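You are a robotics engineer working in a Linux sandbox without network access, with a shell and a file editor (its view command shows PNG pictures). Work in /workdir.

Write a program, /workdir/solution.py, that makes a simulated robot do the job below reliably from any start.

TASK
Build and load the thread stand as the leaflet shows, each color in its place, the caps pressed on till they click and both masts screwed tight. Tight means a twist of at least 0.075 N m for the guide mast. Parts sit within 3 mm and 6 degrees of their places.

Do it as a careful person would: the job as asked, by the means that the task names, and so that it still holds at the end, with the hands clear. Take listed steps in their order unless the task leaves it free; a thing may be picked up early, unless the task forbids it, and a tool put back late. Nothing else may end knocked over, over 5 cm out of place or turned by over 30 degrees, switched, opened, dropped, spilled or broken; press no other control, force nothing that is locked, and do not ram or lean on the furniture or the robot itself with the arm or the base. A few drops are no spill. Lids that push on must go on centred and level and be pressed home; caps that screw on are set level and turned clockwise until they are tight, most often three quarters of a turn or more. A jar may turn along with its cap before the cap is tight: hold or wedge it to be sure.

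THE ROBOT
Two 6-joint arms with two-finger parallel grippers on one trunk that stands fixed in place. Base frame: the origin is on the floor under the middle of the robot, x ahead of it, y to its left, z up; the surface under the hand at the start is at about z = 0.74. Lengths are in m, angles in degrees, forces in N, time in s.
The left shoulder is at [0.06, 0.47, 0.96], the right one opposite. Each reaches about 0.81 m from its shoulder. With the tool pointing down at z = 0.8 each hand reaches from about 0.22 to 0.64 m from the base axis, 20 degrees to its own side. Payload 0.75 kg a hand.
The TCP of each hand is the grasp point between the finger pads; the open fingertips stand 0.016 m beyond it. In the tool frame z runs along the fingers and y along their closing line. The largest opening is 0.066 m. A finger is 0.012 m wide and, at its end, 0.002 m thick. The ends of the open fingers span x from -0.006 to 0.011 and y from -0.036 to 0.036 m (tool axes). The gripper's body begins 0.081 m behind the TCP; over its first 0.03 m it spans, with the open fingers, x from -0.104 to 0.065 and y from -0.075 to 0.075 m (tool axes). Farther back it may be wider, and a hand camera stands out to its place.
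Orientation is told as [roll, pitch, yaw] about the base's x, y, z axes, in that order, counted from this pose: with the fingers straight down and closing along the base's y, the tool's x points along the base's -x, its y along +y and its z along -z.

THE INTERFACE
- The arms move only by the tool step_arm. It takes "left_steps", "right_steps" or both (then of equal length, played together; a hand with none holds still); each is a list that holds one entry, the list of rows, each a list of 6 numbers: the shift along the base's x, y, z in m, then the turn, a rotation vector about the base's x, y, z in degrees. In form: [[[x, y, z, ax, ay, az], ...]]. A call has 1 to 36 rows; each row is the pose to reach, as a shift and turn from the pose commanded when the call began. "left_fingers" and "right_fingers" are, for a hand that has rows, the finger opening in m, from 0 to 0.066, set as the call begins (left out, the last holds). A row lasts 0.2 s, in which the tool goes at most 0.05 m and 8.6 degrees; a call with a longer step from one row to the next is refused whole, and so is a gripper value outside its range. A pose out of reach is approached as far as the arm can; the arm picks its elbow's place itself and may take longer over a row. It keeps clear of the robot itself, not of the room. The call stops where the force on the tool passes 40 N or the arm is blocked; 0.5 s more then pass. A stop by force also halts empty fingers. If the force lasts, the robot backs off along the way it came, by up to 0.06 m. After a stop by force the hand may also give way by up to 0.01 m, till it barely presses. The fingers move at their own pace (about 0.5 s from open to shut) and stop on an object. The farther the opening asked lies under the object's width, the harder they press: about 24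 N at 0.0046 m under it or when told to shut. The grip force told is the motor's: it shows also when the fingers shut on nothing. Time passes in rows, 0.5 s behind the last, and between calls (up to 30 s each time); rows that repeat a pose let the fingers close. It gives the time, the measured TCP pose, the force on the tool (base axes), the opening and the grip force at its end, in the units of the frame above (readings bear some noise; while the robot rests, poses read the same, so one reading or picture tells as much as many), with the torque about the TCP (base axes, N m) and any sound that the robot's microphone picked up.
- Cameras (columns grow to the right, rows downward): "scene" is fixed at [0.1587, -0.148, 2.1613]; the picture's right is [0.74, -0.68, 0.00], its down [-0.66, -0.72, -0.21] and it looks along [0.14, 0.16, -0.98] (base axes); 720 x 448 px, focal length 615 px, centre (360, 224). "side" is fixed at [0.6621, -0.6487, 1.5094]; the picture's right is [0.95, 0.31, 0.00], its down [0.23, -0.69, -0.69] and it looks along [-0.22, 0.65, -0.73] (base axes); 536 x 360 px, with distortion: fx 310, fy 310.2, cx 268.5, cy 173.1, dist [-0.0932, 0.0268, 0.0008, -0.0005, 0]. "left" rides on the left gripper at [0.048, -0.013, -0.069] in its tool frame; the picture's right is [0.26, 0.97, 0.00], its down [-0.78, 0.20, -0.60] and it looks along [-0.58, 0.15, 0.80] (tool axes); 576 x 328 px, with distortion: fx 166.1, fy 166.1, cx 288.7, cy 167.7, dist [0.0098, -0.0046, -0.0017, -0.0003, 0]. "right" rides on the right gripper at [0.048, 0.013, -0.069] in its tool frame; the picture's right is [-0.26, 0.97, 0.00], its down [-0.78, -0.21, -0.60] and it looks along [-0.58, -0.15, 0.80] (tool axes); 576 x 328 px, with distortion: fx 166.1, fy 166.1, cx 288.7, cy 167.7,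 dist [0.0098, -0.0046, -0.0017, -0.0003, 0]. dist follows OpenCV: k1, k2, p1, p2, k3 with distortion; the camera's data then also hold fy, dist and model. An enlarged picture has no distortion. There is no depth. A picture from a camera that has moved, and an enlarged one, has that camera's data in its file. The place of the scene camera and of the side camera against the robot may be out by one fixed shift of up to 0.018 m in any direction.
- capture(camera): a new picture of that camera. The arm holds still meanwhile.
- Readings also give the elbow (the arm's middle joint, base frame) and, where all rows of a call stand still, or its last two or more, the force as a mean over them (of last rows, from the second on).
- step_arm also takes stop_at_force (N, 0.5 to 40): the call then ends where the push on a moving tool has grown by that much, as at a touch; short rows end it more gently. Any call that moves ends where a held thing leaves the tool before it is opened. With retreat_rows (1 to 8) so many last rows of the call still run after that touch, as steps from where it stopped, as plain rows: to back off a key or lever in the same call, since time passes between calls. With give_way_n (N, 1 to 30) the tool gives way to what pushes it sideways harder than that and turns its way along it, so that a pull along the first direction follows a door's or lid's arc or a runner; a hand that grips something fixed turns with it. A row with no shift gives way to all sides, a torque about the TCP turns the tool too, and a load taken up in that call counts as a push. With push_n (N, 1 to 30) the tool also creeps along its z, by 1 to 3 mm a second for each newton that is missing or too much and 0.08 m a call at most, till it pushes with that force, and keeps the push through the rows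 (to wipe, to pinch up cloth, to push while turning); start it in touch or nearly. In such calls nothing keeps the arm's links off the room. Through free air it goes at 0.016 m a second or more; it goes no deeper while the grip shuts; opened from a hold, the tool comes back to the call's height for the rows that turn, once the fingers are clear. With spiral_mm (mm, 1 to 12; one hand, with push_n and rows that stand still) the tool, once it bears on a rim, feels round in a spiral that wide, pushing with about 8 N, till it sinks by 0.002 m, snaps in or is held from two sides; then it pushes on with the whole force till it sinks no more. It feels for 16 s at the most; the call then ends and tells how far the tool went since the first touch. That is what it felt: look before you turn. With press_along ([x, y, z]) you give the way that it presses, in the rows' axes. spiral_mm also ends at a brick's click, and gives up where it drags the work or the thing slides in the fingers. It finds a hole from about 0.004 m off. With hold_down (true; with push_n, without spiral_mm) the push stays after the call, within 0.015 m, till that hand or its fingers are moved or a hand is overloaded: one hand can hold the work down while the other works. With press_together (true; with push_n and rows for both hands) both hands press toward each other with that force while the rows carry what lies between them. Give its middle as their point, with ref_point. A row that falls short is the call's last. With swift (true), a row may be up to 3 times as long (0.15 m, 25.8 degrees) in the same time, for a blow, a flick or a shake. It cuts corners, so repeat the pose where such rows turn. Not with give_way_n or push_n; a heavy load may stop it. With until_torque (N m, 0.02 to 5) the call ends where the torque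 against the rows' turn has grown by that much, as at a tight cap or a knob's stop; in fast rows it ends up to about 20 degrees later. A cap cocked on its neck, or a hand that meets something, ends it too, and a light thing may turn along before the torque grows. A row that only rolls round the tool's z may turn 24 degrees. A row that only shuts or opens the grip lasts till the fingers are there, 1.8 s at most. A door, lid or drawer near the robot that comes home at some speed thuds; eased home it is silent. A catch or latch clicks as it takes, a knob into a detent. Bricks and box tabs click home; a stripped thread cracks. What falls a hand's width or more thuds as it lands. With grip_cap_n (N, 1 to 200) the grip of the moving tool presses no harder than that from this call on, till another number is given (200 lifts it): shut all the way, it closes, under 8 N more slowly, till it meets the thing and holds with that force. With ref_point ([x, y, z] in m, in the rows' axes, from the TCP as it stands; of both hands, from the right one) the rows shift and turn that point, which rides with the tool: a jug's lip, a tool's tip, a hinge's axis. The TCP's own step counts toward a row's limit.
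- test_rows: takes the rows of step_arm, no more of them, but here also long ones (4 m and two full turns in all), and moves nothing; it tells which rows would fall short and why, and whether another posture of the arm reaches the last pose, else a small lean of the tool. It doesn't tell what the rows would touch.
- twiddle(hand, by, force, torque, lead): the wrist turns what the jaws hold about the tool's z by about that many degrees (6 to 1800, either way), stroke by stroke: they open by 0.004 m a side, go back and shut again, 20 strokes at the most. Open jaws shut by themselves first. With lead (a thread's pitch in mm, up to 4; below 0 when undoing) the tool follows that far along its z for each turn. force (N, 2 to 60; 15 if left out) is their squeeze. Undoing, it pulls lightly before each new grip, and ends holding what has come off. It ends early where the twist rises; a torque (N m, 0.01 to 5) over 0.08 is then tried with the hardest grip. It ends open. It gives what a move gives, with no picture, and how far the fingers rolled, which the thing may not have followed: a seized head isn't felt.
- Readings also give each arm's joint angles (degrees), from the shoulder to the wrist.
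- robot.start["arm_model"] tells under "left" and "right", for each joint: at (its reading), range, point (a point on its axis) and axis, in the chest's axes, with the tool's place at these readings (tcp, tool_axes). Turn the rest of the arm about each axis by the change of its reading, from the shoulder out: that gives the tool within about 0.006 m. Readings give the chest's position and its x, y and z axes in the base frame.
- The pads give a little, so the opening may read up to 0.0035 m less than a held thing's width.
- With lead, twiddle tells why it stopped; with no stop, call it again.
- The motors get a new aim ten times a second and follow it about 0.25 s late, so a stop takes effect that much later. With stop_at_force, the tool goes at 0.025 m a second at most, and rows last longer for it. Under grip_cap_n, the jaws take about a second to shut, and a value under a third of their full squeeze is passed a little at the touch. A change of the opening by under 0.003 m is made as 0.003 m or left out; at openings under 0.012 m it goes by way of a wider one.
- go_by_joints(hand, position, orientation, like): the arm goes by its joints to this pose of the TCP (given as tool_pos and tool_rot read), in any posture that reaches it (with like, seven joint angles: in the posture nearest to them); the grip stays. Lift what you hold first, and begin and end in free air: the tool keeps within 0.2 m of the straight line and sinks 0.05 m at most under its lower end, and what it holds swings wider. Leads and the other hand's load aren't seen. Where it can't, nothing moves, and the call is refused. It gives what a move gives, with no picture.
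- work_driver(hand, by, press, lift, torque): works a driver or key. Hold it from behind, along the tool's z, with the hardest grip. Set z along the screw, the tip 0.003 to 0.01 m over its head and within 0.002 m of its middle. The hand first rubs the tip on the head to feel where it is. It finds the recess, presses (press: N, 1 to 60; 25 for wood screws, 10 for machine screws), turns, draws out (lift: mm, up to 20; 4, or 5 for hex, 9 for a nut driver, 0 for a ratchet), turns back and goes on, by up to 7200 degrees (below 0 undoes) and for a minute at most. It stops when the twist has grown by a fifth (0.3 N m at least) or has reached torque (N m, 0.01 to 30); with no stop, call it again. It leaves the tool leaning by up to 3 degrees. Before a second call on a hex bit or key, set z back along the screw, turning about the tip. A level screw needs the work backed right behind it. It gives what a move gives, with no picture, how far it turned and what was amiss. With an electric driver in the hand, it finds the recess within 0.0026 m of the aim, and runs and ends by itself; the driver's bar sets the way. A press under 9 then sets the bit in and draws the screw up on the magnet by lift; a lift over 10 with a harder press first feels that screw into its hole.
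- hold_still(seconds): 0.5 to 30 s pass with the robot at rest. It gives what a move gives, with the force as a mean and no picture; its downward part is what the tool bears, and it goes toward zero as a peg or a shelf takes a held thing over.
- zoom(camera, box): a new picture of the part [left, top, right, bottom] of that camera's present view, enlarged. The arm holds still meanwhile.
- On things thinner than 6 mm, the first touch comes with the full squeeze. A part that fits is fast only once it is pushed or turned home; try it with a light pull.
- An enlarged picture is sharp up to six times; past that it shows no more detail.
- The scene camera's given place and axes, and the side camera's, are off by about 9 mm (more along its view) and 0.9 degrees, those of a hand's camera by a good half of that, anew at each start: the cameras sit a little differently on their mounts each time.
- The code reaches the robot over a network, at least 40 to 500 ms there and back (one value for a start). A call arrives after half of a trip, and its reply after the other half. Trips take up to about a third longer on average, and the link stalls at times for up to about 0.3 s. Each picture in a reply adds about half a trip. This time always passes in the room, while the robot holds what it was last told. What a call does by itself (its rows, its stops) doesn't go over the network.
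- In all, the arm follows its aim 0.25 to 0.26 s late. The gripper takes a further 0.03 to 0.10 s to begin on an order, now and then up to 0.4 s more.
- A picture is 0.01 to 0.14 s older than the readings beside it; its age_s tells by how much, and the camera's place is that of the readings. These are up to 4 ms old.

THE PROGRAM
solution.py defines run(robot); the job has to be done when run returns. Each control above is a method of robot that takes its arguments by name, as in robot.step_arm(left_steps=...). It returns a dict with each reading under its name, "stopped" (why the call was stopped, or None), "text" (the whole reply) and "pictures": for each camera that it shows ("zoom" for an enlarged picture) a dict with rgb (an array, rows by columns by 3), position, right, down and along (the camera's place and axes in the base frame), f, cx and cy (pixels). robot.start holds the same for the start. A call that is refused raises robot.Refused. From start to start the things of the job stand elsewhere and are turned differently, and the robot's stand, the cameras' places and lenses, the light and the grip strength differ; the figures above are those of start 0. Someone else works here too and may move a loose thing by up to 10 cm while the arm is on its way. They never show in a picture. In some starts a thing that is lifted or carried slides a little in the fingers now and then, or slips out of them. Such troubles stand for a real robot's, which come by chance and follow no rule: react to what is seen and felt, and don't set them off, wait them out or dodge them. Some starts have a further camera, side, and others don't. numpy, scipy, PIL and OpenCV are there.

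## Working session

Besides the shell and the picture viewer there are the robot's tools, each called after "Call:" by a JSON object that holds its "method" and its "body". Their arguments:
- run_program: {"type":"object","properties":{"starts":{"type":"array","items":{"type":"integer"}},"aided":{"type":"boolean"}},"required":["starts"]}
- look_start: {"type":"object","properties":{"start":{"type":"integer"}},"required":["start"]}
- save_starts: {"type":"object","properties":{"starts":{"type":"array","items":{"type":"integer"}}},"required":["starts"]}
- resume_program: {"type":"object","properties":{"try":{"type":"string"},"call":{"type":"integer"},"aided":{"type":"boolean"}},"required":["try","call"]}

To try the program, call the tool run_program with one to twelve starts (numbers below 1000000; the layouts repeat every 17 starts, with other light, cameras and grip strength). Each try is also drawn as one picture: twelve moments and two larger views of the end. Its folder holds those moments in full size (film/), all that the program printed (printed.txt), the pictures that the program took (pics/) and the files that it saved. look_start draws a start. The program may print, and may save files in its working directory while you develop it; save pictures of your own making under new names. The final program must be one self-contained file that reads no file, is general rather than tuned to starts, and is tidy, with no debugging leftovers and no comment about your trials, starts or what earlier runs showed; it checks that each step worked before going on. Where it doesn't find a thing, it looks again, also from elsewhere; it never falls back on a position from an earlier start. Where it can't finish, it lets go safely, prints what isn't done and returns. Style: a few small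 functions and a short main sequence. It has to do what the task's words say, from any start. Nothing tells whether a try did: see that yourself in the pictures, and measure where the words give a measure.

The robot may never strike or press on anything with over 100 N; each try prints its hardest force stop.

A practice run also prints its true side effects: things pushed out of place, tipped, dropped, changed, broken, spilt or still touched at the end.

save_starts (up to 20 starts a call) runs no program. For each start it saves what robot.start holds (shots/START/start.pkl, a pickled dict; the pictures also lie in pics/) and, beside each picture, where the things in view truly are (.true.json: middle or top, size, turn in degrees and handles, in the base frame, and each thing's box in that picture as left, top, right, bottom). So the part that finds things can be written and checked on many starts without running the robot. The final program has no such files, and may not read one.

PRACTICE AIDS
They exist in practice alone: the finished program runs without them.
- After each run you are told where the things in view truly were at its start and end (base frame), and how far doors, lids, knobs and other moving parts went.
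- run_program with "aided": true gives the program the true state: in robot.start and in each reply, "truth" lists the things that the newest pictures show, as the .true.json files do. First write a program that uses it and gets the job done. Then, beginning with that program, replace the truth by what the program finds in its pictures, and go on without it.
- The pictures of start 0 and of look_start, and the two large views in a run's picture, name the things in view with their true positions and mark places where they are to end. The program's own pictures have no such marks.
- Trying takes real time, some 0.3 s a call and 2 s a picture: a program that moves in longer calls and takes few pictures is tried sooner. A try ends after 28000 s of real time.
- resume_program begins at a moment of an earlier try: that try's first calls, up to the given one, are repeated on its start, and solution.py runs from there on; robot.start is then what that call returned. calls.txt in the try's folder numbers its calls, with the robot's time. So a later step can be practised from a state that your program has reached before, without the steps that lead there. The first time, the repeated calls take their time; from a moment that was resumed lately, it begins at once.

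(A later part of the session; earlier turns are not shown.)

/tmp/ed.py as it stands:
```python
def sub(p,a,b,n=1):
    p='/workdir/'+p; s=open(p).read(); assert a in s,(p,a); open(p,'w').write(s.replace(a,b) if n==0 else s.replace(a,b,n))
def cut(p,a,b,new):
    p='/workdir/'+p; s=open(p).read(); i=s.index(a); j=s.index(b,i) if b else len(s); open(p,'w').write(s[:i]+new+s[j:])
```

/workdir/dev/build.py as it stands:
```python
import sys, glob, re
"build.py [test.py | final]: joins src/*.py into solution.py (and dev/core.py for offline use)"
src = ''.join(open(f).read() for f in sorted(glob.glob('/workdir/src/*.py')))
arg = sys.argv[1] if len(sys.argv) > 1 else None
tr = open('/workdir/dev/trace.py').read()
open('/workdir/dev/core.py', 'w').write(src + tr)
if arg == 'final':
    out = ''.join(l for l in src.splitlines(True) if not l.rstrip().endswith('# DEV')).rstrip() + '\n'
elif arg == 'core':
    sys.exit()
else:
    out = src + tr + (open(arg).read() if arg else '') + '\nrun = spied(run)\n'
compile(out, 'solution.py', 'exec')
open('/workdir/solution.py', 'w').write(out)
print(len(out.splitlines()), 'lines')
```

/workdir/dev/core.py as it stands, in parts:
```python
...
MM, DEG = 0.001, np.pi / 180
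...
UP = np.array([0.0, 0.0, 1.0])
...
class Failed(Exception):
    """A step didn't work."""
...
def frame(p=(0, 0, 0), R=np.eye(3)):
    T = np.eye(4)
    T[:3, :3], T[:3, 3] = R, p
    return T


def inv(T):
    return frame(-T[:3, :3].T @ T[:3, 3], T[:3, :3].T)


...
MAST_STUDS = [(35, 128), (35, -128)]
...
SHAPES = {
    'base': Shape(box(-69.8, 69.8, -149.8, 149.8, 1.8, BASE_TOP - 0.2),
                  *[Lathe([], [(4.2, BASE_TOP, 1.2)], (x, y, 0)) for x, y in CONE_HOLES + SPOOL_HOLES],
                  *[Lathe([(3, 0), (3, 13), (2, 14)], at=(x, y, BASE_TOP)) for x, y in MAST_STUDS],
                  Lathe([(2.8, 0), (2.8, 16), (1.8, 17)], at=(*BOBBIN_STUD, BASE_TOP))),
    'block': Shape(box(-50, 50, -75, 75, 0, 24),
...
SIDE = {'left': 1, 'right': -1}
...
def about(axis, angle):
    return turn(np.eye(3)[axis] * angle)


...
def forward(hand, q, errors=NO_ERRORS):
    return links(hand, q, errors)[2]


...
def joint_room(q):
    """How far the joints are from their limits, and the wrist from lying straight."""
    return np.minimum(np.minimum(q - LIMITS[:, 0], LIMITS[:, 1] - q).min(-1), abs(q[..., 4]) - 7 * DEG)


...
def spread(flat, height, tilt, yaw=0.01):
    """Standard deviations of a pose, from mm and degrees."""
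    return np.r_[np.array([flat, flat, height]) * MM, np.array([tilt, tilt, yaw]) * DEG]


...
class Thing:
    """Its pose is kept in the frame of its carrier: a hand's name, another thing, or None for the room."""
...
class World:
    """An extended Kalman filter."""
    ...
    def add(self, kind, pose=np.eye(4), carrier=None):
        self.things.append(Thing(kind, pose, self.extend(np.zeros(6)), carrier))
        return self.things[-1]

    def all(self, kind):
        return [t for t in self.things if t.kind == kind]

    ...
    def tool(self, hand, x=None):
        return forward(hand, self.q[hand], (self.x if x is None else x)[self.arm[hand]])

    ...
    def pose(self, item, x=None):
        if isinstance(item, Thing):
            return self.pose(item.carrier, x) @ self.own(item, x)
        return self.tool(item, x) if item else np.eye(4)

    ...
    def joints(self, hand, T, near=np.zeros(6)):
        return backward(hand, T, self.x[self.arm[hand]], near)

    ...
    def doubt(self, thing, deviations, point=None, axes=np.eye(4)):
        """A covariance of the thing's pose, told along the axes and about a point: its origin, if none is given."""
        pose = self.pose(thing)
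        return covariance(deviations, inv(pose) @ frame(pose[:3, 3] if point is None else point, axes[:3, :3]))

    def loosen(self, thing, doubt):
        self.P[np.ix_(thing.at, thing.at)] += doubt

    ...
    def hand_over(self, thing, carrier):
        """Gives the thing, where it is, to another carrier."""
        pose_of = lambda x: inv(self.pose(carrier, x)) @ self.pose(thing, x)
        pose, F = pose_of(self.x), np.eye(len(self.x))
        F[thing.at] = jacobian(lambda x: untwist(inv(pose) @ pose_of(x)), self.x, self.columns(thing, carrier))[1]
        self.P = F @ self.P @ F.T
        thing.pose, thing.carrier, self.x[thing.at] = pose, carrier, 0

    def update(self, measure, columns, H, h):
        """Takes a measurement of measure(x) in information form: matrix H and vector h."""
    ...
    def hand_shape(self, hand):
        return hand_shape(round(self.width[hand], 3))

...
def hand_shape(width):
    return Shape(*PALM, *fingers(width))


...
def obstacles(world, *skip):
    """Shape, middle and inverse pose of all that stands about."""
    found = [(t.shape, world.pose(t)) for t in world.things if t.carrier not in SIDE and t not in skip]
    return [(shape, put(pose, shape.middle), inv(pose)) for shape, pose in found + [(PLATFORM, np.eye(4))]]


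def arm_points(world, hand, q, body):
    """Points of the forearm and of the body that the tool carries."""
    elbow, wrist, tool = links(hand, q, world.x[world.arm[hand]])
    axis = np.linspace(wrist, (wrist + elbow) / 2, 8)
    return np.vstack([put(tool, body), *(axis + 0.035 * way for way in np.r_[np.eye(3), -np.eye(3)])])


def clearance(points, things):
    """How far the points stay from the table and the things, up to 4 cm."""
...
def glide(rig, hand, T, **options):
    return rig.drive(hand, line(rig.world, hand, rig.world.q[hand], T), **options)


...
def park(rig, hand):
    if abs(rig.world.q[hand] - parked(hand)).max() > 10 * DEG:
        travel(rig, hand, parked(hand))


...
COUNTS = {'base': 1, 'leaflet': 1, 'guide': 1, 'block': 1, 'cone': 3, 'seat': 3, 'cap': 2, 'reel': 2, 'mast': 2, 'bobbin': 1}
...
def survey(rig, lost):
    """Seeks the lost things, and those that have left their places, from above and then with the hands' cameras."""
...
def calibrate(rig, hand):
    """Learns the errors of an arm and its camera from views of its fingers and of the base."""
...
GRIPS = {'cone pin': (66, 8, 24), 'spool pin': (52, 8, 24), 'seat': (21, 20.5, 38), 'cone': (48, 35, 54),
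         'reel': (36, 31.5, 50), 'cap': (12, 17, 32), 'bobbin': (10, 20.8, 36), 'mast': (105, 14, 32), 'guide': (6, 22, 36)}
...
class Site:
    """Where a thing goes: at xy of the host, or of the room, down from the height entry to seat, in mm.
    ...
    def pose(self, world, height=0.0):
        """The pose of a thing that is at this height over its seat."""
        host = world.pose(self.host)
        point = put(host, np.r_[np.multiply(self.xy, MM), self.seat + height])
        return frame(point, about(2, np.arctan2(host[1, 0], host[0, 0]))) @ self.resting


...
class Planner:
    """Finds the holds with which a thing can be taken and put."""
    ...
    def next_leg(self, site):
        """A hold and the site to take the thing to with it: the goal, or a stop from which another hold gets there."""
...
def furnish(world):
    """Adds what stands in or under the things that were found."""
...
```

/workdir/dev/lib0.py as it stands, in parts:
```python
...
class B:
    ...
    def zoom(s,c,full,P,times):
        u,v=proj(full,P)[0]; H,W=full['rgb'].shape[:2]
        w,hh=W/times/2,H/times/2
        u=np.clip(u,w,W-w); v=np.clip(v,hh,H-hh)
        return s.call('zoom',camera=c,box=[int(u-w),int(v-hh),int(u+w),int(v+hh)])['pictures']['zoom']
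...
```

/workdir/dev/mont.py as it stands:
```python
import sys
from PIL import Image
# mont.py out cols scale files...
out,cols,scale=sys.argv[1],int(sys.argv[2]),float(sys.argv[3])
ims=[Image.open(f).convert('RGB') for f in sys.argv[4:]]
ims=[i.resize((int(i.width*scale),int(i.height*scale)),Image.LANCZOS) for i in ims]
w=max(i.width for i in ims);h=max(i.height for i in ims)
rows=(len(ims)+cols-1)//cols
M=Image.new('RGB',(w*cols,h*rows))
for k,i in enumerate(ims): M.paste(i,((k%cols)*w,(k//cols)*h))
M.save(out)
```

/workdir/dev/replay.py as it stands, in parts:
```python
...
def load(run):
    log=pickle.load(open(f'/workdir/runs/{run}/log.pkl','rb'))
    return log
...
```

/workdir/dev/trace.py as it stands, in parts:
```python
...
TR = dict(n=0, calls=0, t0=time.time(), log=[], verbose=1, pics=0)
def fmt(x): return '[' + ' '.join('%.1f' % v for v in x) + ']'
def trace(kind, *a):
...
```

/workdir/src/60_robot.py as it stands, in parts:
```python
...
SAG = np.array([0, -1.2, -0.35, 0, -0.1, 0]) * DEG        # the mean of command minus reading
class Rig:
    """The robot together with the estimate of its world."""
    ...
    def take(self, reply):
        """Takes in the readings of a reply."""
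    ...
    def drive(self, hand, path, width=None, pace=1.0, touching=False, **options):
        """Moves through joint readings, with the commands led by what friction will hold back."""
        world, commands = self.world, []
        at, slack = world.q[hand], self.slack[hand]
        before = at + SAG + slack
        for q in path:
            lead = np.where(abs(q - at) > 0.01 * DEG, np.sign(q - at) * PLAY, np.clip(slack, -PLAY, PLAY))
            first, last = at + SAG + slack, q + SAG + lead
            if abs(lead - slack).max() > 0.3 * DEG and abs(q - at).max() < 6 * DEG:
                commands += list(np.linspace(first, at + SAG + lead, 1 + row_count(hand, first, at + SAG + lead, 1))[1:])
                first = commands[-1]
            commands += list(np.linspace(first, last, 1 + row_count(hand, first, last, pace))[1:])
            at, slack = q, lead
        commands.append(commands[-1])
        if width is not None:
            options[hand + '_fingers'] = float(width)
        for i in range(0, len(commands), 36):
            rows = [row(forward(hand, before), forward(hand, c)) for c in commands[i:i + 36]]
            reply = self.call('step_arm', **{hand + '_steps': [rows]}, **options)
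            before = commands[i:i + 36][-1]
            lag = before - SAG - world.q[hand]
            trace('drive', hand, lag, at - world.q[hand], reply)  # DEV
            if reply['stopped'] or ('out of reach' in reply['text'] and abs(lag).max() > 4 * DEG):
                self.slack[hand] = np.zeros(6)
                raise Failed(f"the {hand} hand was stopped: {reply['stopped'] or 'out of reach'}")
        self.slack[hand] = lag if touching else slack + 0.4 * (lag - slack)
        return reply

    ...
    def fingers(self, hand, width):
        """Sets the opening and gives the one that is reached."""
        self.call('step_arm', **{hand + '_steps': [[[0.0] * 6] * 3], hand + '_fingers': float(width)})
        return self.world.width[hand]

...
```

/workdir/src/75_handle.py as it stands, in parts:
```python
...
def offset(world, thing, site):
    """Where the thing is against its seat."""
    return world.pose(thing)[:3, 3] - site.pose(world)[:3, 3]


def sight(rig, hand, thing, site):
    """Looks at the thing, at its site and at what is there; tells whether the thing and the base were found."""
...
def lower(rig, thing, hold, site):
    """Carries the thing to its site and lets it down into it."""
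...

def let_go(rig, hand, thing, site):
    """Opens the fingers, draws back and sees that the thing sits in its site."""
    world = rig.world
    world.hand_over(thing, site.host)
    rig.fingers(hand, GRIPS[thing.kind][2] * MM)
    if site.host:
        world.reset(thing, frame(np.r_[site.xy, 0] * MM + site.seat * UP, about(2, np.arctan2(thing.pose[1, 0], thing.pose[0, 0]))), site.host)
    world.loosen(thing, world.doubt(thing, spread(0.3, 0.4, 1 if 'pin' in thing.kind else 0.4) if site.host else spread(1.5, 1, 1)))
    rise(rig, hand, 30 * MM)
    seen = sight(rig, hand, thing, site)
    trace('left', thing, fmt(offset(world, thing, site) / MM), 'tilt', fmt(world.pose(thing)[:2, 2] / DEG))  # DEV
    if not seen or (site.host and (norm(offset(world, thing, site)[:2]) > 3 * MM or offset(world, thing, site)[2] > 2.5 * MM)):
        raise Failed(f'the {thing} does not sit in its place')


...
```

View /workdir/runs/023_start28/film.png

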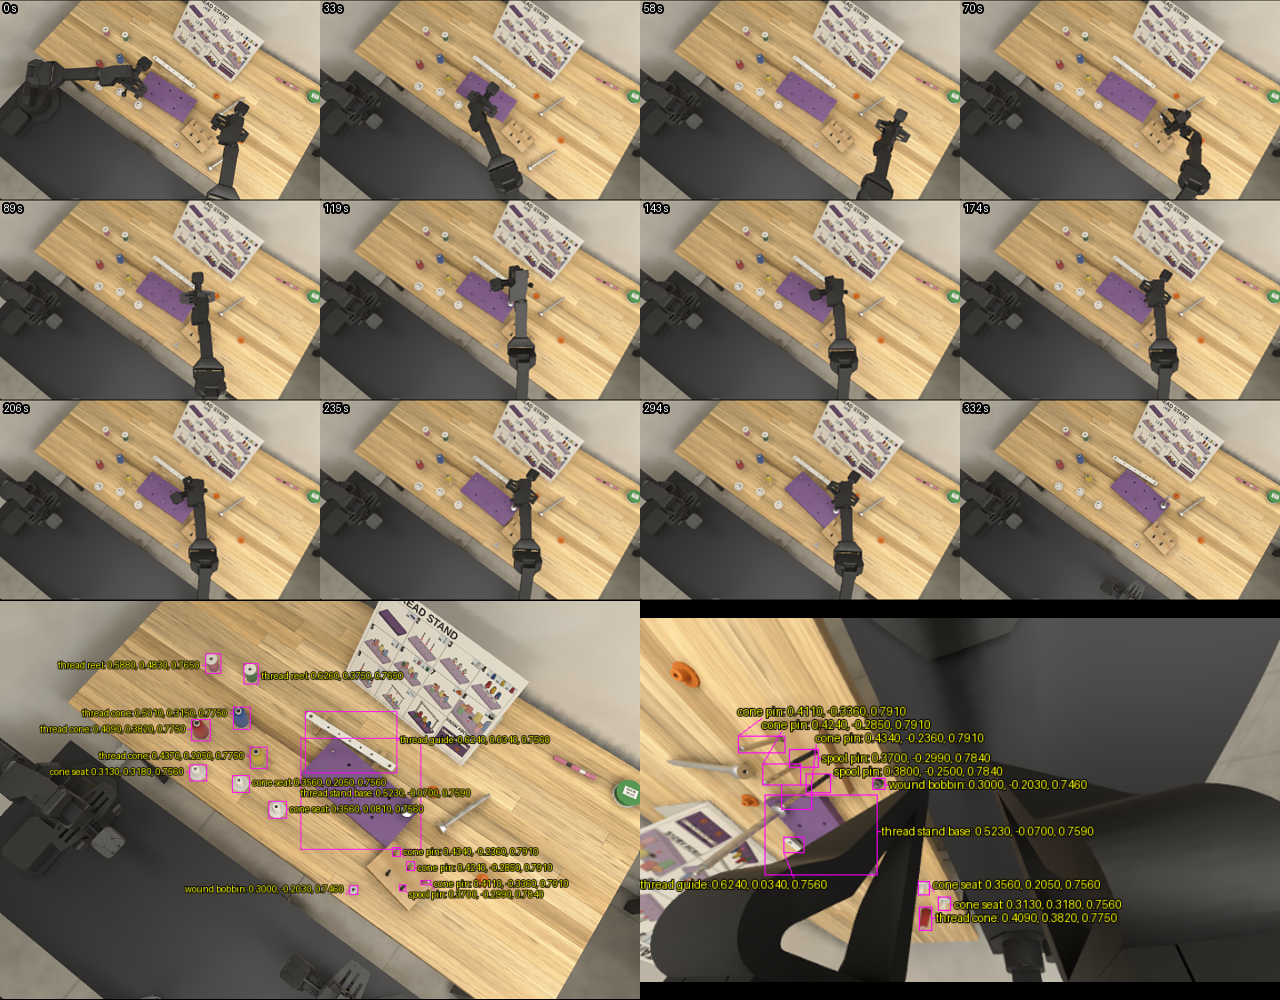

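```bash
cd /workdir; tail -12 runs/023_start22/calls.txt; cat > solution.py <<'EOF'
import numpy as np
def show(r,what):
    extra=[l for l in r['text'].splitlines() if not l.startswith(('clock','left','right','chest'))]
    print(what,'t%.0f'%r['clock'],'T',r['right_torque'],'q6',r['right_joint angles'][-1],'w',r['right_width'],'g',r['right_gripper_force'],r['stopped'],extra)
def run(robot):
    show(robot.start,'start')
    for k in range(4):
        r=robot.step_arm(right_steps=[[[0]*6]*3],right_fingers=0); show(r,'shut')
        for j in range(5):
            r=robot.step_arm(right_steps=[[[0,0,0,0,0,-7.5*i] for i in (1,2,3,4,4)]]); show(r,' turn')
        r=robot.step_arm(right_steps=[[[0]*6]*3],right_fingers=0.03)
        r=robot.step_arm(right_steps=[[[0,0,0,0,0,15*i] for i in range(1,11)]])
        robot.zoom(camera='right',box=[150,100,450,328])
    r=robot.twiddle(hand='right',by=200,lead=1,torque=0.12); show(r,'twiddle'); print(r['text'][-600:])
EOF
```

```text
114 310.4 s step_arm
115 318.4 s step_arm
116 319.3 s step_arm
117 319.5 s zoom
118 321.4 s step_arm
119 329.0 s step_arm
120 330.6 s step_arm
121 338.5 s step_arm
122 339.5 s step_arm
123 339.7 s zoom
124 342.4 s step_arm
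125 347.9 s step_arm
```

Call:
{"method": "resume_program", "body": {"try": "023_start22", "call": 123}}

```text
start 22: the program ran to its end; ended at 402 s after 37 calls; force stops 0; side effects: none; picture: runs/024_start22/film.png
truly, at the start (base frame, m): thread stand base middle [0.47, -0.112, 0.759], turned -90.0 degrees; cone pin middle [0.49, -0.344, 0.791], turned -92.0 degrees; cone seat middle [0.389, 0.142, 0.756], turned -122.0 degrees; thread cone middle [0.651, 0.109, 0.775], turned 107.0 degrees; cone pin middle [0.489, -0.394, 0.791], turned -92.0 degrees; cone seat middle [0.351, 0.22, 0.756], turned 94.0 degrees; thread cone middle [0.499, 0.18, 0.775], turned 117.0 degrees; cone pin middle [0.487, -0.444, 0.791], turned -92.0 degrees; cone seat middle [0.565, 0.304, 0.756], turned 52.0 degrees; thread cone middle [0.467, 0.095, 0.775], turned 151.0 degrees; spool pin middle [0.44, -0.367, 0.784], turned -92.0 degrees; thread reel middle [0.312, 0.357, 0.765], turned 6.0 degrees; spool pin middle [0.438, -0.417, 0.784], turned -92.0 degrees; thread reel middle [0.615, 0.206, 0.765], turned 52.0 degrees; wound bobbin middle [0.686, -0.35, 0.746], turned 55.0 degrees; thread guide middle [0.616, -0.084, 0.756], turned -105.0 degrees
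truly, at the end (base frame, m): thread stand base middle [0.485, -0.148, 0.759], turned -103.0 degrees; cone pin middle [0.49, -0.344, 0.791], turned -92.0 degrees; cone seat middle [0.389, 0.142, 0.756], turned -122.0 degrees; thread cone middle [0.651, 0.109, 0.775], turned 107.0 degrees; cone pin middle [0.489, -0.394, 0.791], turned -92.0 degrees; cone seat middle [0.351, 0.22, 0.756], turned 94.0 degrees; thread cone middle [0.499, 0.18, 0.775], turned 117.0 degrees; cone pin middle [0.487, -0.444, 0.791], turned -92.0 degrees; cone seat middle [0.565, 0.304, 0.756], turned 52.0 degrees; thread cone middle [0.467, 0.095, 0.775], turned 151.0 degrees; spool pin middle [0.44, -0.367, 0.784], turned -92.0 degrees; thread reel middle [0.312, 0.357, 0.765], turned 6.0 degrees; spool pin middle [0.438, -0.417, 0.784], turned -92.0 degrees; thread reel middle [0.615, 0.206, 0.765], turned 52.0 degrees; wound bobbin middle [0.686, -0.35, 0.746], turned 55.0 degrees; thread guide middle [0.621, -0.082, 0.756], turned -102.0 degrees
T [-0.12, -0.18, 0.28] q6 -36.7 w 0.0003 g 22.7 None []
 turn t348 T [-0.11, 0.39, 0.0] q6 -8.6 w 0.0 g 17.9 stopped in row 5 (right hand): the held thing left the tool; the commanded pose is now the measured one ['stopped in row 5 (right hand): the held thing left the tool; the commanded pose is now the measured one']
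 turn t350 T [0.11, 0.58, 0.2] q6 19.8 w 0.0 g 18.2 None []
shut t356 T [-0.09, 0.18, -0.04] q6 -125.1 w 0.0006 g 22.9 None []
 turn t358 T [0.16, -0.25, 0.3] q6 -96.5 w 0.0006 g 21.6 None []
 turn t360 T [-0.1, 0.07, 0.19] q6 -67.0 w 0.0 g 19.8 None []
 turn t361 T [-0.18, 0.28, 0.17] q6 -49.3 w 0.0 g 16.0 stopped in row 3 (right hand): the held thing left the tool; the commanded pose is now the measured one ['stopped in row 3 (right hand): the held thing left the tool; the commanded pose is now the measured one']
 turn t363 T [-0.03, 0.25, 0.17] q6 -20.9 w 0.0 g 15.6 None []
 turn t365 T [-0.15, 0.62, 0.23] q6 8.0 w 0.0 g 16.2 None []
shut t371 T [0.04, -0.08, -0.05] q6 -137.7 w 0.0 g 17.9 None []
 turn t373 T [0.08, -0.27, 0.01] q6 -108.2 w 0.0 g 18.2 None []
 turn t374 T [0.11, -0.06, 0.2] q6 -79.4 w 0.0 g 18.5 None []
 turn t376 T [0.06, -0.21, 0.05] q6 -49.8 w 0.0 g 18.0 None []
 turn t378 T [-0.03, -0.08, 0.04] q6 -20.6 w 0.0 g 18.5 None []
 turn t380 T [-0.12, 0.32, 0.2] q6 8.0 w 0.0 g 18.4 None []
shut t386 T [-0.07, 0.19, -0.08] q6 -137.6 w 0.0 g 18.1 None []
 turn t387 T [0.13, -0.21, 0.03] q6 -108.2 w 0.0 g 17.7 None []
 turn t389 T [-0.01, -0.13, 0.06] q6 -78.4 w 0.0 g 17.5 None []
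 turn t391 T [0.0, -0.14, 0.01] q6 -49.6 w 0.0 g 18.1 None []
 turn t392 T [0.05, 0.02, 0.0] q6 -20.5 w 0.0 g 17.8 None []
 turn t394 T [-0.17, 0.21, 0.05] q6 8.5 w 0.0 g 17.7 None []
twiddle t402 T [-0.06, -0.01, 0.01] q6 -137.8 w 0.0 g 3.5 the jaws are shut, and hold nothing ['fingers rolled: 0.0', 'strokes: 0', 'stopped: the jaws are shut, and hold nothing']
0.0
left_joint angles: [90.8, -36.8, 0.0, 130.2, 0.1, 84.5, 0.5]
left_elbow: [0.062, 0.602, 1.236]
right_tool_pos: [0.5073, -0.2373, 0.8789]
right_tool_rot: [2.8, 1.1, 167.3]
right_ft_force: [0.7, 0.3, -0.5]
right_mean force: [0.16, 0.42, -0.65]
right_torque: [-0.06, -0.01, 0.01]
right_width: 0.0
right_gripper_force: 3.5
right_joint angles: [28.6, 35.3, 0.0, 72.5, -3.0, 73.2, -137.8]
right_elbow: [0.255, -0.3641, 1.17]
chest position: [-0.0003, -0.0, 0.96]
chest axes: [[1.0, 0.0, 0.0], [0.0, 1.0, 0.0], [0.0, 0.0, 1.0]]
fingers rolled: 0.0
strokes: 0
stopped: the jaws are shut, and hold nothing
```

```bash
cd /workdir; head -12 runs/024_start22/printed.txt | cut -c1-250; grep "drive" runs/023_start22/trace.txt | tail -8 | cut -c1-200; python dev/mont.py pics/m.png 2 0.9 runs/023_start22/see_0045.jpg runs/023_start22/see_0065.jpg $(ls runs/024_start22/pics/*zoom*.png | head -2)
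```

```text
start t340 T [0.16, -0.18, -0.02] q6 -122.1 w 0.032 g 0.0 None ['1.18 times; it has an f, cx and cy of its own']
shut t341 T [-0.11, 0.16, -0.11] q6 -122.1 w 0.0128 g 23.3 None []
 turn t343 T [0.19, -0.39, 0.19] q6 -93.6 w 0.0125 g 22.8 None []
 turn t345 T [-0.04, -0.38, 0.22] q6 -65.1 w 0.0016 g 23.3 None []
 turn t346 T [-0.12, -0.18, 0.28] q6 -36.7 w 0.0003 g 22.7 None []
 turn t348 T [-0.11, 0.39, 0.0] q6 -8.6 w 0.0 g 17.9 stopped in row 5 (right hand): the held thing left the tool; the commanded pose is now the measured one ['stopped in row 5 (right hand): the held thing left the tool; the commanded pose is now the 
 turn t350 T [0.11, 0.58, 0.2] q6 19.8 w 0.0 g 18.2 None []
shut t356 T [-0.09, 0.18, -0.04] q6 -125.1 w 0.0006 g 22.9 None []
 turn t358 T [0.16, -0.25, 0.3] q6 -96.5 w 0.0006 g 21.6 None []
 turn t360 T [-0.1, 0.07, 0.19] q6 -67.0 w 0.0 g 19.8 None []
 turn t361 T [-0.18, 0.28, 0.17] q6 -49.3 w 0.0 g 16.0 stopped in row 3 (right hand): the held thing left the tool; the commanded pose is now the measured one ['stopped in row 3 (right hand): the held thing left the tool; the commanded pose is now th
 turn t363 T [-0.03, 0.25, 0.17] q6 -20.9 w 0.0 g 15.6 None []
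   drive #113 r t309 slack [ 0.2   0.73  0.13  0.17 -0.64  0.65] err [ 0.37 -0.37  0.53 -0.03 -0.89  0.45] F [-4.1 -3.3 1.5] w 12.5 
   drive #115 r t318 slack [ 0.38  1.72 -1.66 -0.1   1.25  0.44] err [ 0.21  0.62 -1.26  0.1   1.    0.64] F [-12.4 -7.8 -1.1] w 32.3 
   drive #116 r t319 slack [ 0.36  1.62 -1.34 -0.11  1.03  0.45] err [ 0.19  0.52 -0.94  0.09  0.78  0.65] F [-13.2 -7.0 0.0] w 32.3 
   drive #119 r t329 slack [-0.19  0.86  0.01  0.6  -0.63  0.48] err [-0.02 -0.24  0.41  0.4  -0.88  0.28] F [-7.0 -5.5 0.7] w 12.8 
   drive #121 r t338 slack [ 0.23  1.53 -1.08 -0.24  0.88  0.43] err [ 0.06  0.43 -0.68 -0.44  0.63  0.63] F [-12.7 -7.7 -0.7] w 32.0 
   drive #122 r t340 slack [ 0.1   1.33 -0.8  -0.22  0.58  0.4 ] err [-0.07  0.23 -0.4  -0.42  0.33  0.6 ] F [-9.2 -6.8 -0.6] w 32.0 
   drive #124 r t342 slack [ 0.09 -0.43 -1.58 -0.37  0.67  0.58] err [-0.05  0.67 -1.18 -0.4   0.42  0.38] F [-2.1 -1.1 -6.6] w 32.0 
   drive #125 r t348 slack [-0.38 -0.02  0.99  0.51 -0.72 -0.27] err [-0.55  1.08  0.59  0.31 -0.47 -0.47] F [1.4 6.6 5.5] w 32.0 
```

View /workdir/pics/m.png

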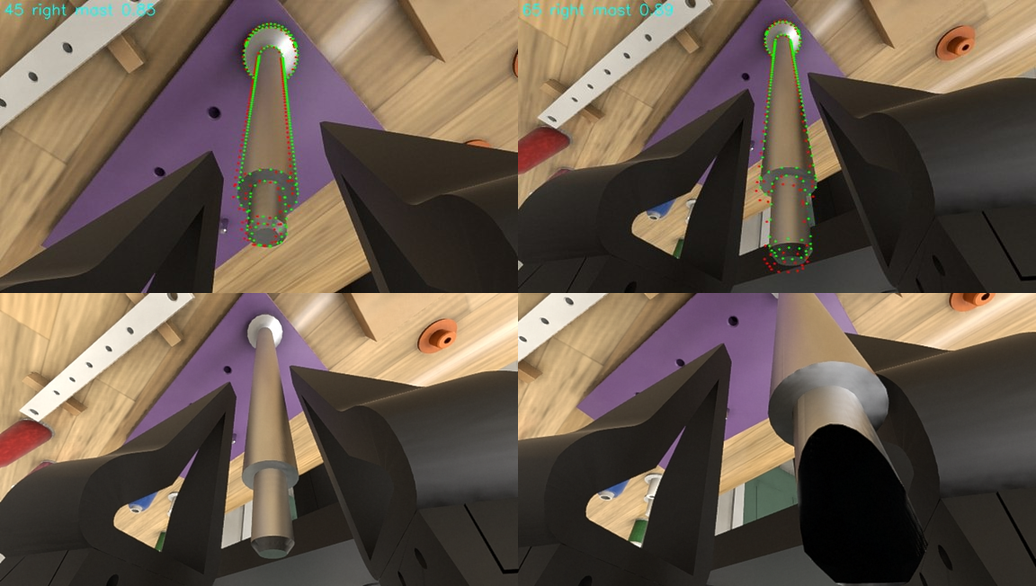

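```bash
cd /workdir; cat > /tmp/e3.py <<'EOF'
import sys; sys.path.insert(0,'/tmp')
from ed import *
sub('src/60_robot.py','''            if reply['stopped'] or ('out of reach' in reply['text'] and abs(lag).max() > 4 * DEG):
                self.slack[hand] = np.zeros(6)
                raise''','''            if reply['stopped'] or ('out of reach' in reply['text'] and abs(lag).max() > 4 * DEG):
                self.slack[hand] = -SAG
                if 'until_torque' in options and 'torque' in reply['stopped']:
                    return reply
                raise''')
sub('src/75_handle.py','def let_go(','''def arc(world, hand, mast, q, angle, sink=0.0):
    """Joint readings from q on as the tool swings round the mast by this angle, or as far as it can."""
    axis, start = frame(world.pose(mast)[:3, 3]), forward(hand, q, world.x[world.arm[hand]])
    path, things, body = [q], obstacles(world, mast), hand_shape(GRIPS['mast'][2] * MM).points
    for share in np.linspace(0, 1, 2 + int(abs(angle) / (7 * DEG)))[1:]:
        q = world.joints(hand, axis @ frame(-share * sink * UP, about(2, share * angle)) @ inv(axis) @ start, q)
        if (joint_room(q) < 3 * DEG or abs(q - path[-1]).max() > 20 * DEG or
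                clearance(arm_points(world, hand, q, body), things) < 8 * MM):
            break
        path.append(q)
    return path


def screw(rig, hand, mast, site):
    """Turns the mast clockwise, stroke by stroke, until it is down and resists."""
    world = rig.world
    world.hand_over(mast, site.host)
    middle = inv(world.pose(mast)) @ world.tool(hand)
    for _ in range(40):
        low = offset(world, mast, site)[2] < 1 * MM
        path = arc(world, hand, mast, world.q[hand], -150 * DEG, 1.5 * MM)
        tight = rig.drive(hand, path, pace=0.5 if low else 1, touching=True, until_torque=0.1)['stopped']
        trace('stroke', len(path), tight, fmt(rig.reading[hand + '_ft_force']), rig.reading[hand + '_torque'], fmt([world.width[hand] / MM]), 't%.0f' % rig.reading['clock'])  # DEV
        rig.fingers(hand, GRIPS['mast'][2] * MM)
        world.loosen(mast, world.doubt(mast, spread(0.1, 0.5, 0.3)))
        world.loosen(site.host, world.doubt(site.host, spread(1.5, 0, 0, 0.5), world.pose(mast)[:3, 3]))
        rig.drive(hand, arc(world, hand, mast, world.q[hand], 150 * DEG))
        sight(rig, hand, mast, site)
        trace('gap', fmt(offset(world, mast, site) / MM), 'tilt', fmt(world.pose(mast)[:2, 2] / DEG), 'base', fmt(world.pose(site.host)[:2, 3] / MM))  # DEV
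        if tight and offset(world, mast, site)[2] < 1 * MM:
            return
        seen = inv(world.pose(mast)) @ world.tool(hand)
        angle = np.arctan2(*(seen[:3, :3] @ middle[:3, :3].T)[1::-1, 0])
        glide(rig, hand, world.pose(mast) @ frame(R=about(2, angle)) @ middle)
        rig.fingers(hand, 0)
    raise Failed('the mast does not get tight')


def let_go(''')
EOF
python /tmp/e3.py; cat >> dev/trace.py <<'EOF'
def checkpoint(rig, name, **extra):
    w = rig.world; ix = lambda c: w.things.index(c) if isinstance(c, Thing) else c
    things = [dict(t.__dict__, shape=None, carrier=ix(t.carrier)) for t in w.things]
    pickle.dump(dict(world={**w.__dict__, 'things': things}, slack=rig.slack, lens=rig.lens, reading={k: v for k, v in rig.reading.items() if k != 'pictures'}, extra=extra), open('ck_%s.pkl' % name, 'wb'))
    print('CK', name, 'call', TR['calls'])
def restore(robot, path):
    d = pickle.load(open(path, 'rb')); rig = Rig.__new__(Rig); w = World.__new__(World); w.__dict__.update(d['world'])
    ts = [Thing(t['kind'], None, None, None) for t in w.things]
    for t, s in zip(ts, w.things): t.__dict__.update(s, shape=SHAPES[s['kind']], carrier=ts[s['carrier']] if isinstance(s['carrier'], int) else s['carrier'])
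    w.things = ts; rig.world, rig.robot, rig.slack, rig.lens, rig.reading = w, robot, d['slack'], d['lens'], d['reading']
    return rig, d['extra']
EOF
cat > dev/t_mast.py <<'EOF'
def quick(rig):
    world = rig.world
    survey(rig, [world.add(kind, frame([0, 0, -1])) for kind, count in COUNTS.items() for _ in range(count)])
    furnish(world)
def run(robot):
    TR['verbose']=2
    rig=Rig(robot); quick(rig); w=rig.world; base=w.all('base')[0]
    calibrate(rig,'right')
    site=Site(base, MAST_STUDS[int(w.pose(base)[0,0]>0)], 35, 21, 5)
    m=max(w.all('mast'),key=lambda m:-Planner(w,m).next_leg(site)[0].cost)
    while 1:
        hold,goal=Planner(w,m).next_leg(site); take(rig,m,hold); hold,goal=Planner(w,m).next_leg(site); lower(rig,m,hold,goal)
        if goal is site: break
        let_go(rig,hold.hand,m,goal)
    checkpoint(rig,'on',m=w.things.index(m))
    screw(rig,hold.hand,m,site)
    checkpoint(rig,'tight',m=w.things.index(m))
    let_go(rig,hold.hand,m,goal)
    for hand in SIDE: park(rig, hand)
EOF
python dev/build.py dev/t_mast.py
```

```text
1573 lines
```

Call:
{"method": "run_program", "body": {"starts": [28,22]}}

```text
start 28: the program ran to its end; ended at 689 s after 219 calls; force stops 0; side effects: none; picture: runs/025_start28/film.png
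truly, at the start (base frame, m): thread stand base middle [0.478, -0.012, 0.759], turned -89.0 degrees; cone pin middle [0.434, -0.219, 0.791], turned -100.0 degrees; cone seat middle [0.313, 0.318, 0.756], turned -86.0 degrees; thread cone middle [0.409, 0.382, 0.775], turned -174.0 degrees; cone pin middle [0.425, -0.268, 0.791], turned -100.0 degrees; cone seat middle [0.356, 0.081, 0.756], turned -49.0 degrees; thread cone middle [0.437, 0.205, 0.775], turned -92.0 degrees; cone pin middle [0.416, -0.317, 0.791], turned -100.0 degrees; cone seat middle [0.356, 0.205, 0.756], turned 122.0 degrees; thread cone middle [0.501, 0.315, 0.775], turned 166.0 degrees; spool pin middle [0.38, -0.234, 0.784], turned -100.0 degrees; thread reel middle [0.626, 0.375, 0.765], turned -17.0 degrees; spool pin middle [0.371, -0.284, 0.784], turned -100.0 degrees; thread reel middle [0.588, 0.483, 0.765], turned 153.0 degrees; wound bobbin middle [0.3, -0.203, 0.746], turned -169.0 degrees; thread guide middle [0.614, 0.035, 0.756], turned -94.0 degrees
truly, at the end (base frame, m): thread stand base middle [0.482, -0.022, 0.759], turned -89.0 degrees; cone pin middle [0.434, -0.219, 0.791], turned -100.0 degrees; cone seat middle [0.313, 0.318, 0.756], turned -86.0 degrees; thread cone middle [0.409, 0.382, 0.775], turned -174.0 degrees; cone pin middle [0.425, -0.268, 0.791], turned -100.0 degrees; cone seat middle [0.356, 0.081, 0.756], turned -49.0 degrees; thread cone middle [0.437, 0.205, 0.775], turned -92.0 degrees; cone pin middle [0.416, -0.317, 0.791], turned -100.0 degrees; cone seat middle [0.356, 0.205, 0.756], turned 122.0 degrees; thread cone middle [0.501, 0.315, 0.775], turned 166.0 degrees; spool pin middle [0.38, -0.234, 0.784], turned -100.0 degrees; thread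 reel middle [0.626, 0.375, 0.765], turned -17.0 degrees; spool pin middle [0.371, -0.284, 0.784], turned -100.0 degrees; thread reel middle [0.588, 0.483, 0.765], turned 153.0 degrees; wound bobbin middle [0.3, -0.203, 0.746], turned -169.0 degrees; thread guide middle [0.614, 0.035, 0.756], turned -94.0 degrees
CK on call 53
CK tight call 215
real time 616 s, cpu 40 s, calls 219

start 22: the program ran to its end; ended at 1183 s after 330 calls; force stops 0; side effects: none; picture: runs/025_start22/film.png
truly, at the start (base frame, m): thread stand base middle [0.47, -0.112, 0.759], turned -90.0 degrees; cone pin middle [0.49, -0.344, 0.791], turned -92.0 degrees; cone seat middle [0.389, 0.142, 0.756], turned -122.0 degrees; thread cone middle [0.651, 0.109, 0.775], turned 107.0 degrees; cone pin middle [0.489, -0.394, 0.791], turned -92.0 degrees; cone seat middle [0.351, 0.22, 0.756], turned 94.0 degrees; thread cone middle [0.499, 0.18, 0.775], turned 117.0 degrees; cone pin middle [0.487, -0.444, 0.791], turned -92.0 degrees; cone seat middle [0.565, 0.304, 0.756], turned 52.0 degrees; thread cone middle [0.467, 0.095, 0.775], turned 151.0 degrees; spool pin middle [0.44, -0.367, 0.784], turned -92.0 degrees; thread reel middle [0.312, 0.357, 0.765], turned 6.0 degrees; spool pin middle [0.438, -0.417, 0.784], turned -92.0 degrees; thread reel middle [0.615, 0.206, 0.765], turned 52.0 degrees; wound bobbin middle [0.686, -0.35, 0.746], turned 55.0 degrees; thread guide middle [0.616, -0.084, 0.756], turned -105.0 degrees
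truly, at the end (base frame, m): thread stand base middle [0.463, -0.113, 0.759], turned -93.0 degrees; cone pin middle [0.49, -0.344, 0.791], turned -92.0 degrees; cone seat middle [0.389, 0.142, 0.756], turned -122.0 degrees; thread cone middle [0.651, 0.109, 0.775], turned 107.0 degrees; cone pin middle [0.489, -0.394, 0.791], turned -92.0 degrees; cone seat middle [0.351, 0.22, 0.756], turned 94.0 degrees; thread cone middle [0.499, 0.18, 0.775], turned 117.0 degrees; cone pin middle [0.487, -0.444, 0.791], turned -92.0 degrees; cone seat middle [0.565, 0.304, 0.756], turned 52.0 degrees; thread cone middle [0.467, 0.095, 0.775], turned 151.0 degrees; spool pin middle [0.44, -0.367, 0.784], turned -92.0 degrees; thread reel middle [0.312, 0.357, 0.765], turned 6.0 degrees; spool pin middle [0.438, -0.417, 0.784], turned -92.0 degrees; thread reel middle [0.615, 0.206, 0.765], turned 52.0 degrees; wound bobbin middle [0.686, -0.35, 0.746], turned 55.0 degrees; thread guide middle [0.616, -0.084, 0.756], turned -105.0 degrees
CK on call 61
CK tight call 326
real time 1035 s, cpu 51 s, calls 330
```

```bash
cd /workdir; for s in 28 22; do grep "stroke\|gap\|left" runs/025_start$s/trace.txt | grep -v "TEXT\|see" | sed 's/stopped in row//; s/(right hand)//; s/; the commanded pose is now the measured one//' | paste - - | cut -c1-220; echo; done; grep TEXT runs/025_start28/trace.txt | tail -4
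```

```text
#37 left mast [-0.3 -0.0 -1.0] tilt [0.4 -0.9]	#54 stroke 17 None [-15.7 -14.7 -1.8] [0.31, -0.2, 0.16] [12.8] t99
#57 gap [0.1 0.2 4.1] tilt [0.3 0.3] base [470.4 -24.1]	#60 stroke 23 None [-16.6 -15.9 0.2] [0.09, -0.29, 0.12] [12.8] t119
#63 gap [0.2 0.2 3.7] tilt [0.3 0.3] base [470.4 -24.4]	#66 stroke 23 None [-12.7 -12.8 0.3] [0.2, -0.27, 0.2] [12.8] t138
#69 gap [0.2 0.2 3.2] tilt [0.2 0.3] base [470.4 -24.5]	#72 stroke 23  12 : the torque grew by the amount asked [-3.6 -2.5 -0.6] [0.08, -0.26, -0.03] [12.8] t156
#75 gap [0.2 0.2 3.2] tilt [0.2 0.3] base [470.4 -24.5]	#78 stroke 23 None [-6.1 -6.7 -0.9] [-0.08, -0.14, 0.1] [13.0] t174
#81 gap [0.1 0.1 2.6] tilt [0.3 -0.1] base [472.4 -28.8]	#84 stroke 23 None [-12.0 -12.7 1.3] [0.18, -0.15, 0.11] [13.0] t194
#87 gap [0.1 0.1 2.2] tilt [0.2 -0.0] base [472.0 -30.1]	#90 stroke 23 None [-13.4 -12.7 -0.2] [0.24, 0.01, 0.11] [12.8] t216
#93 gap [0.1 0.1 1.7] tilt [0.1 0.0] base [472.3 -31.8]	#96 stroke 23 None [-7.2 -7.7 -0.4] [0.3, -0.34, 0.22] [12.8] t236
#99 gap [0.1 0.1 1.5] tilt [0.1 0.1] base [472.2 -32.5]	#102 stroke 23 None [-7.6 -7.8 -0.5] [0.33, -0.14, 0.13] [12.8] t260
#105 gap [0.1 0.1 1.0] tilt [0.0 0.2] base [472.3 -32.7]	#108 stroke 23 None [-6.7 -6.9 0.4] [0.35, -0.1, 0.11] [12.8] t283
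#111 gap [0.1 0.1 0.7] tilt [0.0 0.1] base [471.9 -33.0]	#115 stroke 23 None [-8.6 -8.7 -0.1] [0.27, -0.12, 0.18] [12.8] t308
#118 gap [0.1 0.1 0.4] tilt [-0.0 0.2] base [472.1 -33.0]	#122 stroke 23 None [-8.8 -8.8 0.1] [0.29, -0.12, 0.21] [12.8] t334
#125 gap [0.1 0.1 0.4] tilt [-0.1 0.2] base [472.1 -32.9]	#129 stroke 23 None [-9.2 -8.2 -0.1] [0.24, -0.15, 0.25] [12.8] t364
#132 gap [0.1 0.1 0.4] tilt [-0.1 0.3] base [471.9 -33.5]	#136 stroke 23 None [-8.5 -8.6 1.6] [0.33, -0.11, 0.18] [13.0] t389
#139 gap [0.1 0.1 0.4] tilt [-0.1 0.3] base [472.2 -33.3]	#143 stroke 23 None [-8.2 -6.4 1.0] [0.3, -0.14, 0.18] [12.1] t416
#146 gap [0.1 0.0 0.3] tilt [-0.1 0.4] base [473.5 -33.3]	#150 stroke 23 None [-10.1 -10.3 2.1] [0.16, -0.12, 0.21] [13.0] t441
#153 gap [0.1 0.0 0.4] tilt [-0.1 0.3] base [474.0 -33.1]	#157 stroke 23 None [-8.4 -7.8 0.4] [0.23, -0.11, 0.25] [13.0] t467
#160 gap [0.1 0.1 0.4] tilt [-0.1 0.3] base [474.6 -33.2]	#164 stroke 23 None [-9.4 -8.4 0.0] [0.3, -0.08, 0.23] [13.0] t494
#167 gap [0.0 0.1 0.4] tilt [-0.1 0.3] base [474.7 -33.4]	#171 stroke 23 None [-8.1 -7.4 -0.2] [0.27, -0.15, 0.22] [13.0] t519
#174 gap [0.0 0.1 0.4] tilt [-0.1 0.2] base [475.0 -33.4]	#178 stroke 23 None [-9.3 -7.6 0.8] [0.25, -0.09, 0.25] [13.0] t548
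#181 gap [0.0 0.1 0.4] tilt [-0.2 0.3] base [475.0 -34.1]	#185 stroke 23 None [-6.9 -4.5 0.3] [0.07, 0.05, 0.12] [13.0] t575
#188 gap [0.1 0.0 0.5] tilt [-0.2 0.3] base [475.1 -34.2]	#192 stroke 23 None [-9.6 -8.3 -0.4] [0.34, -0.1, 0.23] [13.0] t605
#195 gap [0.1 0.0 0.6] tilt [-0.2 0.4] base [475.1 -34.3]	#199 stroke 23 None [-8.9 -7.4 -0.3] [0.24, -0.12, 0.23] [13.0] t634
#202 gap [0.0 0.0 0.5] tilt [-0.2 0.4] base [475.3 -34.2]	#206 stroke 23 None [-9.5 -8.8 -0.3] [0.29, -0.11, 0.22] [13.0] t663
#209 gap [0.0 0.0 0.5] tilt [-0.2 0.3] base [475.7 -34.1]	#212 stroke 23  3 : the torque grew by the amount asked [-20.8 -9.1 -5.8] [0.18, -0.22, -0.33] [13.0] t677
#215 gap [0.0 0.0 0.8] tilt [0.1 0.1] base [476.3 -33.6]	#218 left mast [0.1 0.1 0.1] tilt [-0.1 0.6]

#39 left mast [-1.7 0.4 0.1] tilt [0.4 -0.2]	#62 stroke 22 None [-3.7 -2.7 3.6] [0.01, 0.11, 0.09] [12.8] t121
#65 gap [0.3 -0.2 4.4] tilt [-0.2 -0.2] base [468.2 -105.8]	#68 stroke 23 None [-20.2 -15.7 1.9] [0.0, -0.05, 0.17] [12.8] t143
#71 gap [0.1 -0.2 4.3] tilt [-0.2 -0.2] base [467.9 -105.9]	#74 stroke 23 None [-20.0 -14.3 1.1] [0.05, -0.17, 0.17] [12.8] t163
#77 gap [-0.0 -0.1 3.8] tilt [-0.1 -0.2] base [468.2 -106.1]	#80 stroke 23 None [-19.4 -14.3 0.7] [0.2, -0.2, 0.15] [12.8] t183
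#83 gap [-0.1 -0.1 3.4] tilt [-0.1 -0.1] base [468.0 -106.1]	#86 stroke 23 None [-17.1 -13.4 0.7] [0.19, -0.33, 0.16] [12.8] t206
#89 gap [-0.1 -0.1 3.2] tilt [0.0 -0.1] base [467.7 -106.3]	#92 stroke 23 None [-20.3 -14.2 1.9] [0.03, -0.02, 0.14] [12.8] t230
#95 gap [-0.1 -0.1 2.6] tilt [0.0 -0.1] base [467.9 -106.0]	#98 stroke 23 None [-13.2 -10.0 1.3] [-0.04, -0.14, 0.15] [12.8] t255
#101 gap [-0.2 -0.1 2.1] tilt [0.0 -0.1] base [467.7 -106.2]	#104 stroke 23 None [-17.7 -13.2 1.0] [0.14, -0.31, 0.12] [12.8] t278
#107 gap [-0.2 -0.1 0.9] tilt [0.3 0.1] base [468.1 -106.4]	#111 stroke 23 None [-20.2 -14.7 0.2] [0.24, -0.23, 0.17] [12.8] t308
#114 gap [-0.1 -0.0 -0.0] tilt [0.4 0.3] base [468.0 -106.3]	#118 stroke 23 None [-21.4 -14.5 0.7] [0.05, -0.2, 0.22] [12.8] t337
#121 gap [-0.2 -0.1 0.6] tilt [0.4 0.2] base [467.2 -106.5]	#125 stroke 23 None [-19.3 -12.9 0.6] [0.13, -0.16, 0.21] [13.1] t362
#128 gap [-0.2 -0.1 1.0] tilt [0.3 0.1] base [466.5 -106.5]	#132 stroke 23 None [-17.0 -13.8 0.2] [0.15, -0.2, 0.23] [13.1] t388
#135 gap [-0.2 -0.1 0.1] tilt [0.5 0.3] base [466.8 -106.4]	#139 stroke 23 None [-16.8 -13.1 2.1] [0.12, -0.16, 0.31] [13.1] t416
#142 gap [-0.2 -0.1 0.7] tilt [0.3 0.2] base [466.4 -106.6]	#146 stroke 23 None [-20.7 -14.3 2.0] [0.03, -0.2, 0.22] [13.1] t449
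#149 gap [-0.3 -0.1 1.2] tilt [0.3 0.1] base [466.4 -106.8]	#152 stroke 23 None [-20.2 -14.7 2.5] [0.11, -0.09, 0.23] [13.1] t468
#155 gap [-0.3 -0.1 1.1] tilt [0.2 0.1] base [466.1 -106.8]	#158 stroke 23 None [-18.4 -13.6 2.2] [0.08, -0.17, 0.28] [13.1] t490
#161 gap [-0.3 -0.0 0.8] tilt [0.1 -0.0] base [466.2 -106.8]	#165 stroke 23 None [-17.3 -12.5 1.2] [0.03, -0.14, 0.28] [13.1] t517
#168 gap [-0.2 -0.0 0.7] tilt [0.2 0.1] base [466.0 -106.9]	#172 stroke 23 None [-0.8 -0.7 4.8] [-0.11, 0.2, 0.15] [13.1] t545
#175 gap [-0.2 -0.0 0.6] tilt [0.3 0.1] base [466.0 -106.7]	#179 stroke 23 None [-22.0 -17.1 1.6] [0.08, -0.18, 0.28] [13.1] t574
#182 gap [-0.2 -0.0 0.7] tilt [0.3 0.1] base [465.9 -106.8]	#186 stroke 23 None [-17.8 -12.0 1.1] [0.1, -0.21, 0.3] [13.1] t604
#189 gap [-0.1 -0.0 0.7] tilt [0.3 0.1] base [465.9 -106.5]	#193 stroke 23 None [-17.7 -13.4 0.7] [0.05, -0.18, 0.29] [12.8] t635
#196 gap [-0.1 -0.1 0.6] tilt [0.3 0.2] base [465.5 -106.9]	#200 stroke 23 None [-17.8 -15.2 1.6] [0.01, -0.03, 0.3] [12.8] t665
#203 gap [-0.1 -0.0 0.7] tilt [0.2 0.1] base [465.3 -107.0]	#207 stroke 23 None [-20.5 -14.6 2.0] [0.07, -0.16, 0.31] [12.8] t697
#210 gap [-0.1 -0.0 0.6] tilt [0.3 0.1] base [465.2 -107.0]	#214 stroke 23 None [-16.2 -13.1 1.4] [0.11, -0.15, 0.32] [12.8] t728
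#217 gap [-0.0 -0.0 0.6] tilt [0.2 0.0] base [465.1 -106.9]	#221 stroke 23 None [-14.6 -11.9 0.0] [0.1, -0.17, 0.34] [12.8] t756
#224 gap [-0.0 -0.0 0.5] tilt [0.2 0.1] base [465.1 -107.0]	#228 stroke 23 None [-14.8 -11.5 1.5] [0.06, -0.1, 0.37] [12.8] t785
#231 gap [0.0 -0.0 0.5] tilt [0.2 0.0] base [465.1 -107.1]	#235 stroke 23 None [-17.9 -14.1 2.2] [0.07, -0.14, 0.38] [12.8] t816
#238 gap [0.0 0.0 0.5] tilt [0.1 -0.0] base [464.9 -107.2]	#242 stroke 23 None [-19.9 -16.2 2.3] [0.06, -0.2, 0.33] [12.8] t852
#245 gap [-0.0 0.0 0.5] tilt [0.4 0.0] base [464.3 -107.3]	#249 stroke 22 None [-18.3 -12.6 0.5] [0.1, -0.24, 0.28] [12.8] t876
#252 gap [-0.1 0.1 0.5] tilt [0.4 0.1] base [464.6 -108.0]	#256 stroke 23 None [-19.6 -13.5 1.2] [0.08, -0.21, 0.28] [12.8] t910
#259 gap [-0.2 0.1 0.8] tilt [0.1 -0.0] base [464.1 -107.8]	#263 stroke 23 None [-17.9 -12.4 1.4] [0.06, -0.2, 0.28] [12.8] t936
#266 gap [-0.2 0.1 0.6] tilt [0.2 0.0] base [464.0 -108.0]	#270 stroke 23 None [-18.3 -12.9 0.1] [0.12, -0.19, 0.24] [12.8] t962
#273 gap [-0.3 0.1 0.6] tilt [0.4 0.1] base [463.6 -108.0]	#277 stroke 23 None [-17.4 -13.5 1.3] [0.15, -0.15, 0.17] [12.8] t989
#280 gap [-0.3 0.0 0.6] tilt [0.4 0.1] base [463.1 -107.6]	#284 stroke 23 None [-11.2 -8.1 3.3] [0.09, 0.09, 0.15] [12.8] t1016
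#287 gap [-0.4 0.0 1.2] tilt [0.5 0.2] base [463.3 -107.6]	#290 stroke 23 None [-17.5 -12.5 0.2] [0.1, -0.19, 0.21] [12.8] t1040
#293 gap [-0.4 0.0 1.2] tilt [0.5 0.2] base [462.9 -107.5]	#296 stroke 23 None [-14.7 -9.5 1.0] [0.1, -0.12, 0.19] [12.8] t1064
#299 gap [-0.4 0.0 0.8] tilt [0.5 0.2] base [462.8 -107.5]	#303 stroke 23 None [-17.8 -12.9 0.8] [0.12, -0.2, 0.2] [12.8] t1091
#306 gap [-0.3 0.0 0.1] tilt [0.7 0.4] base [462.5 -107.2]	#310 stroke 23 None [-18.5 -14.0 1.6] [0.1, -0.23, 0.24] [13.1] t1118
#313 gap [-0.3 0.0 0.6] tilt [0.7 0.3] base [462.1 -107.2]	#317 stroke 23 None [-14.7 -12.6 0.8] [0.15, -0.15, 0.22] [13.1] t1147
#320 gap [-0.3 0.0 0.6] tilt [0.5 0.2] base [461.8 -107.3]	#323 stroke 23  11 : the torque grew by the amount asked [0.1 0.0 -0.1] [0.13, -0.31, -0.04] [12.8] t1165
#326 gap [-0.1 0.1 -0.2] tilt [0.1 -0.0] base [462.2 -106.7]	#329 left mast [0.1 0.0 -0.3] tilt [0.0 -0.1]

#72 TEXT ['stopped in row 12 (right hand): the torque grew by the amount asked; the commanded pose is now the measured one']
#212 TEXT ['stopped in row 3 (right hand): the torque grew by the amount asked; the commanded pose is now the measured one']
```

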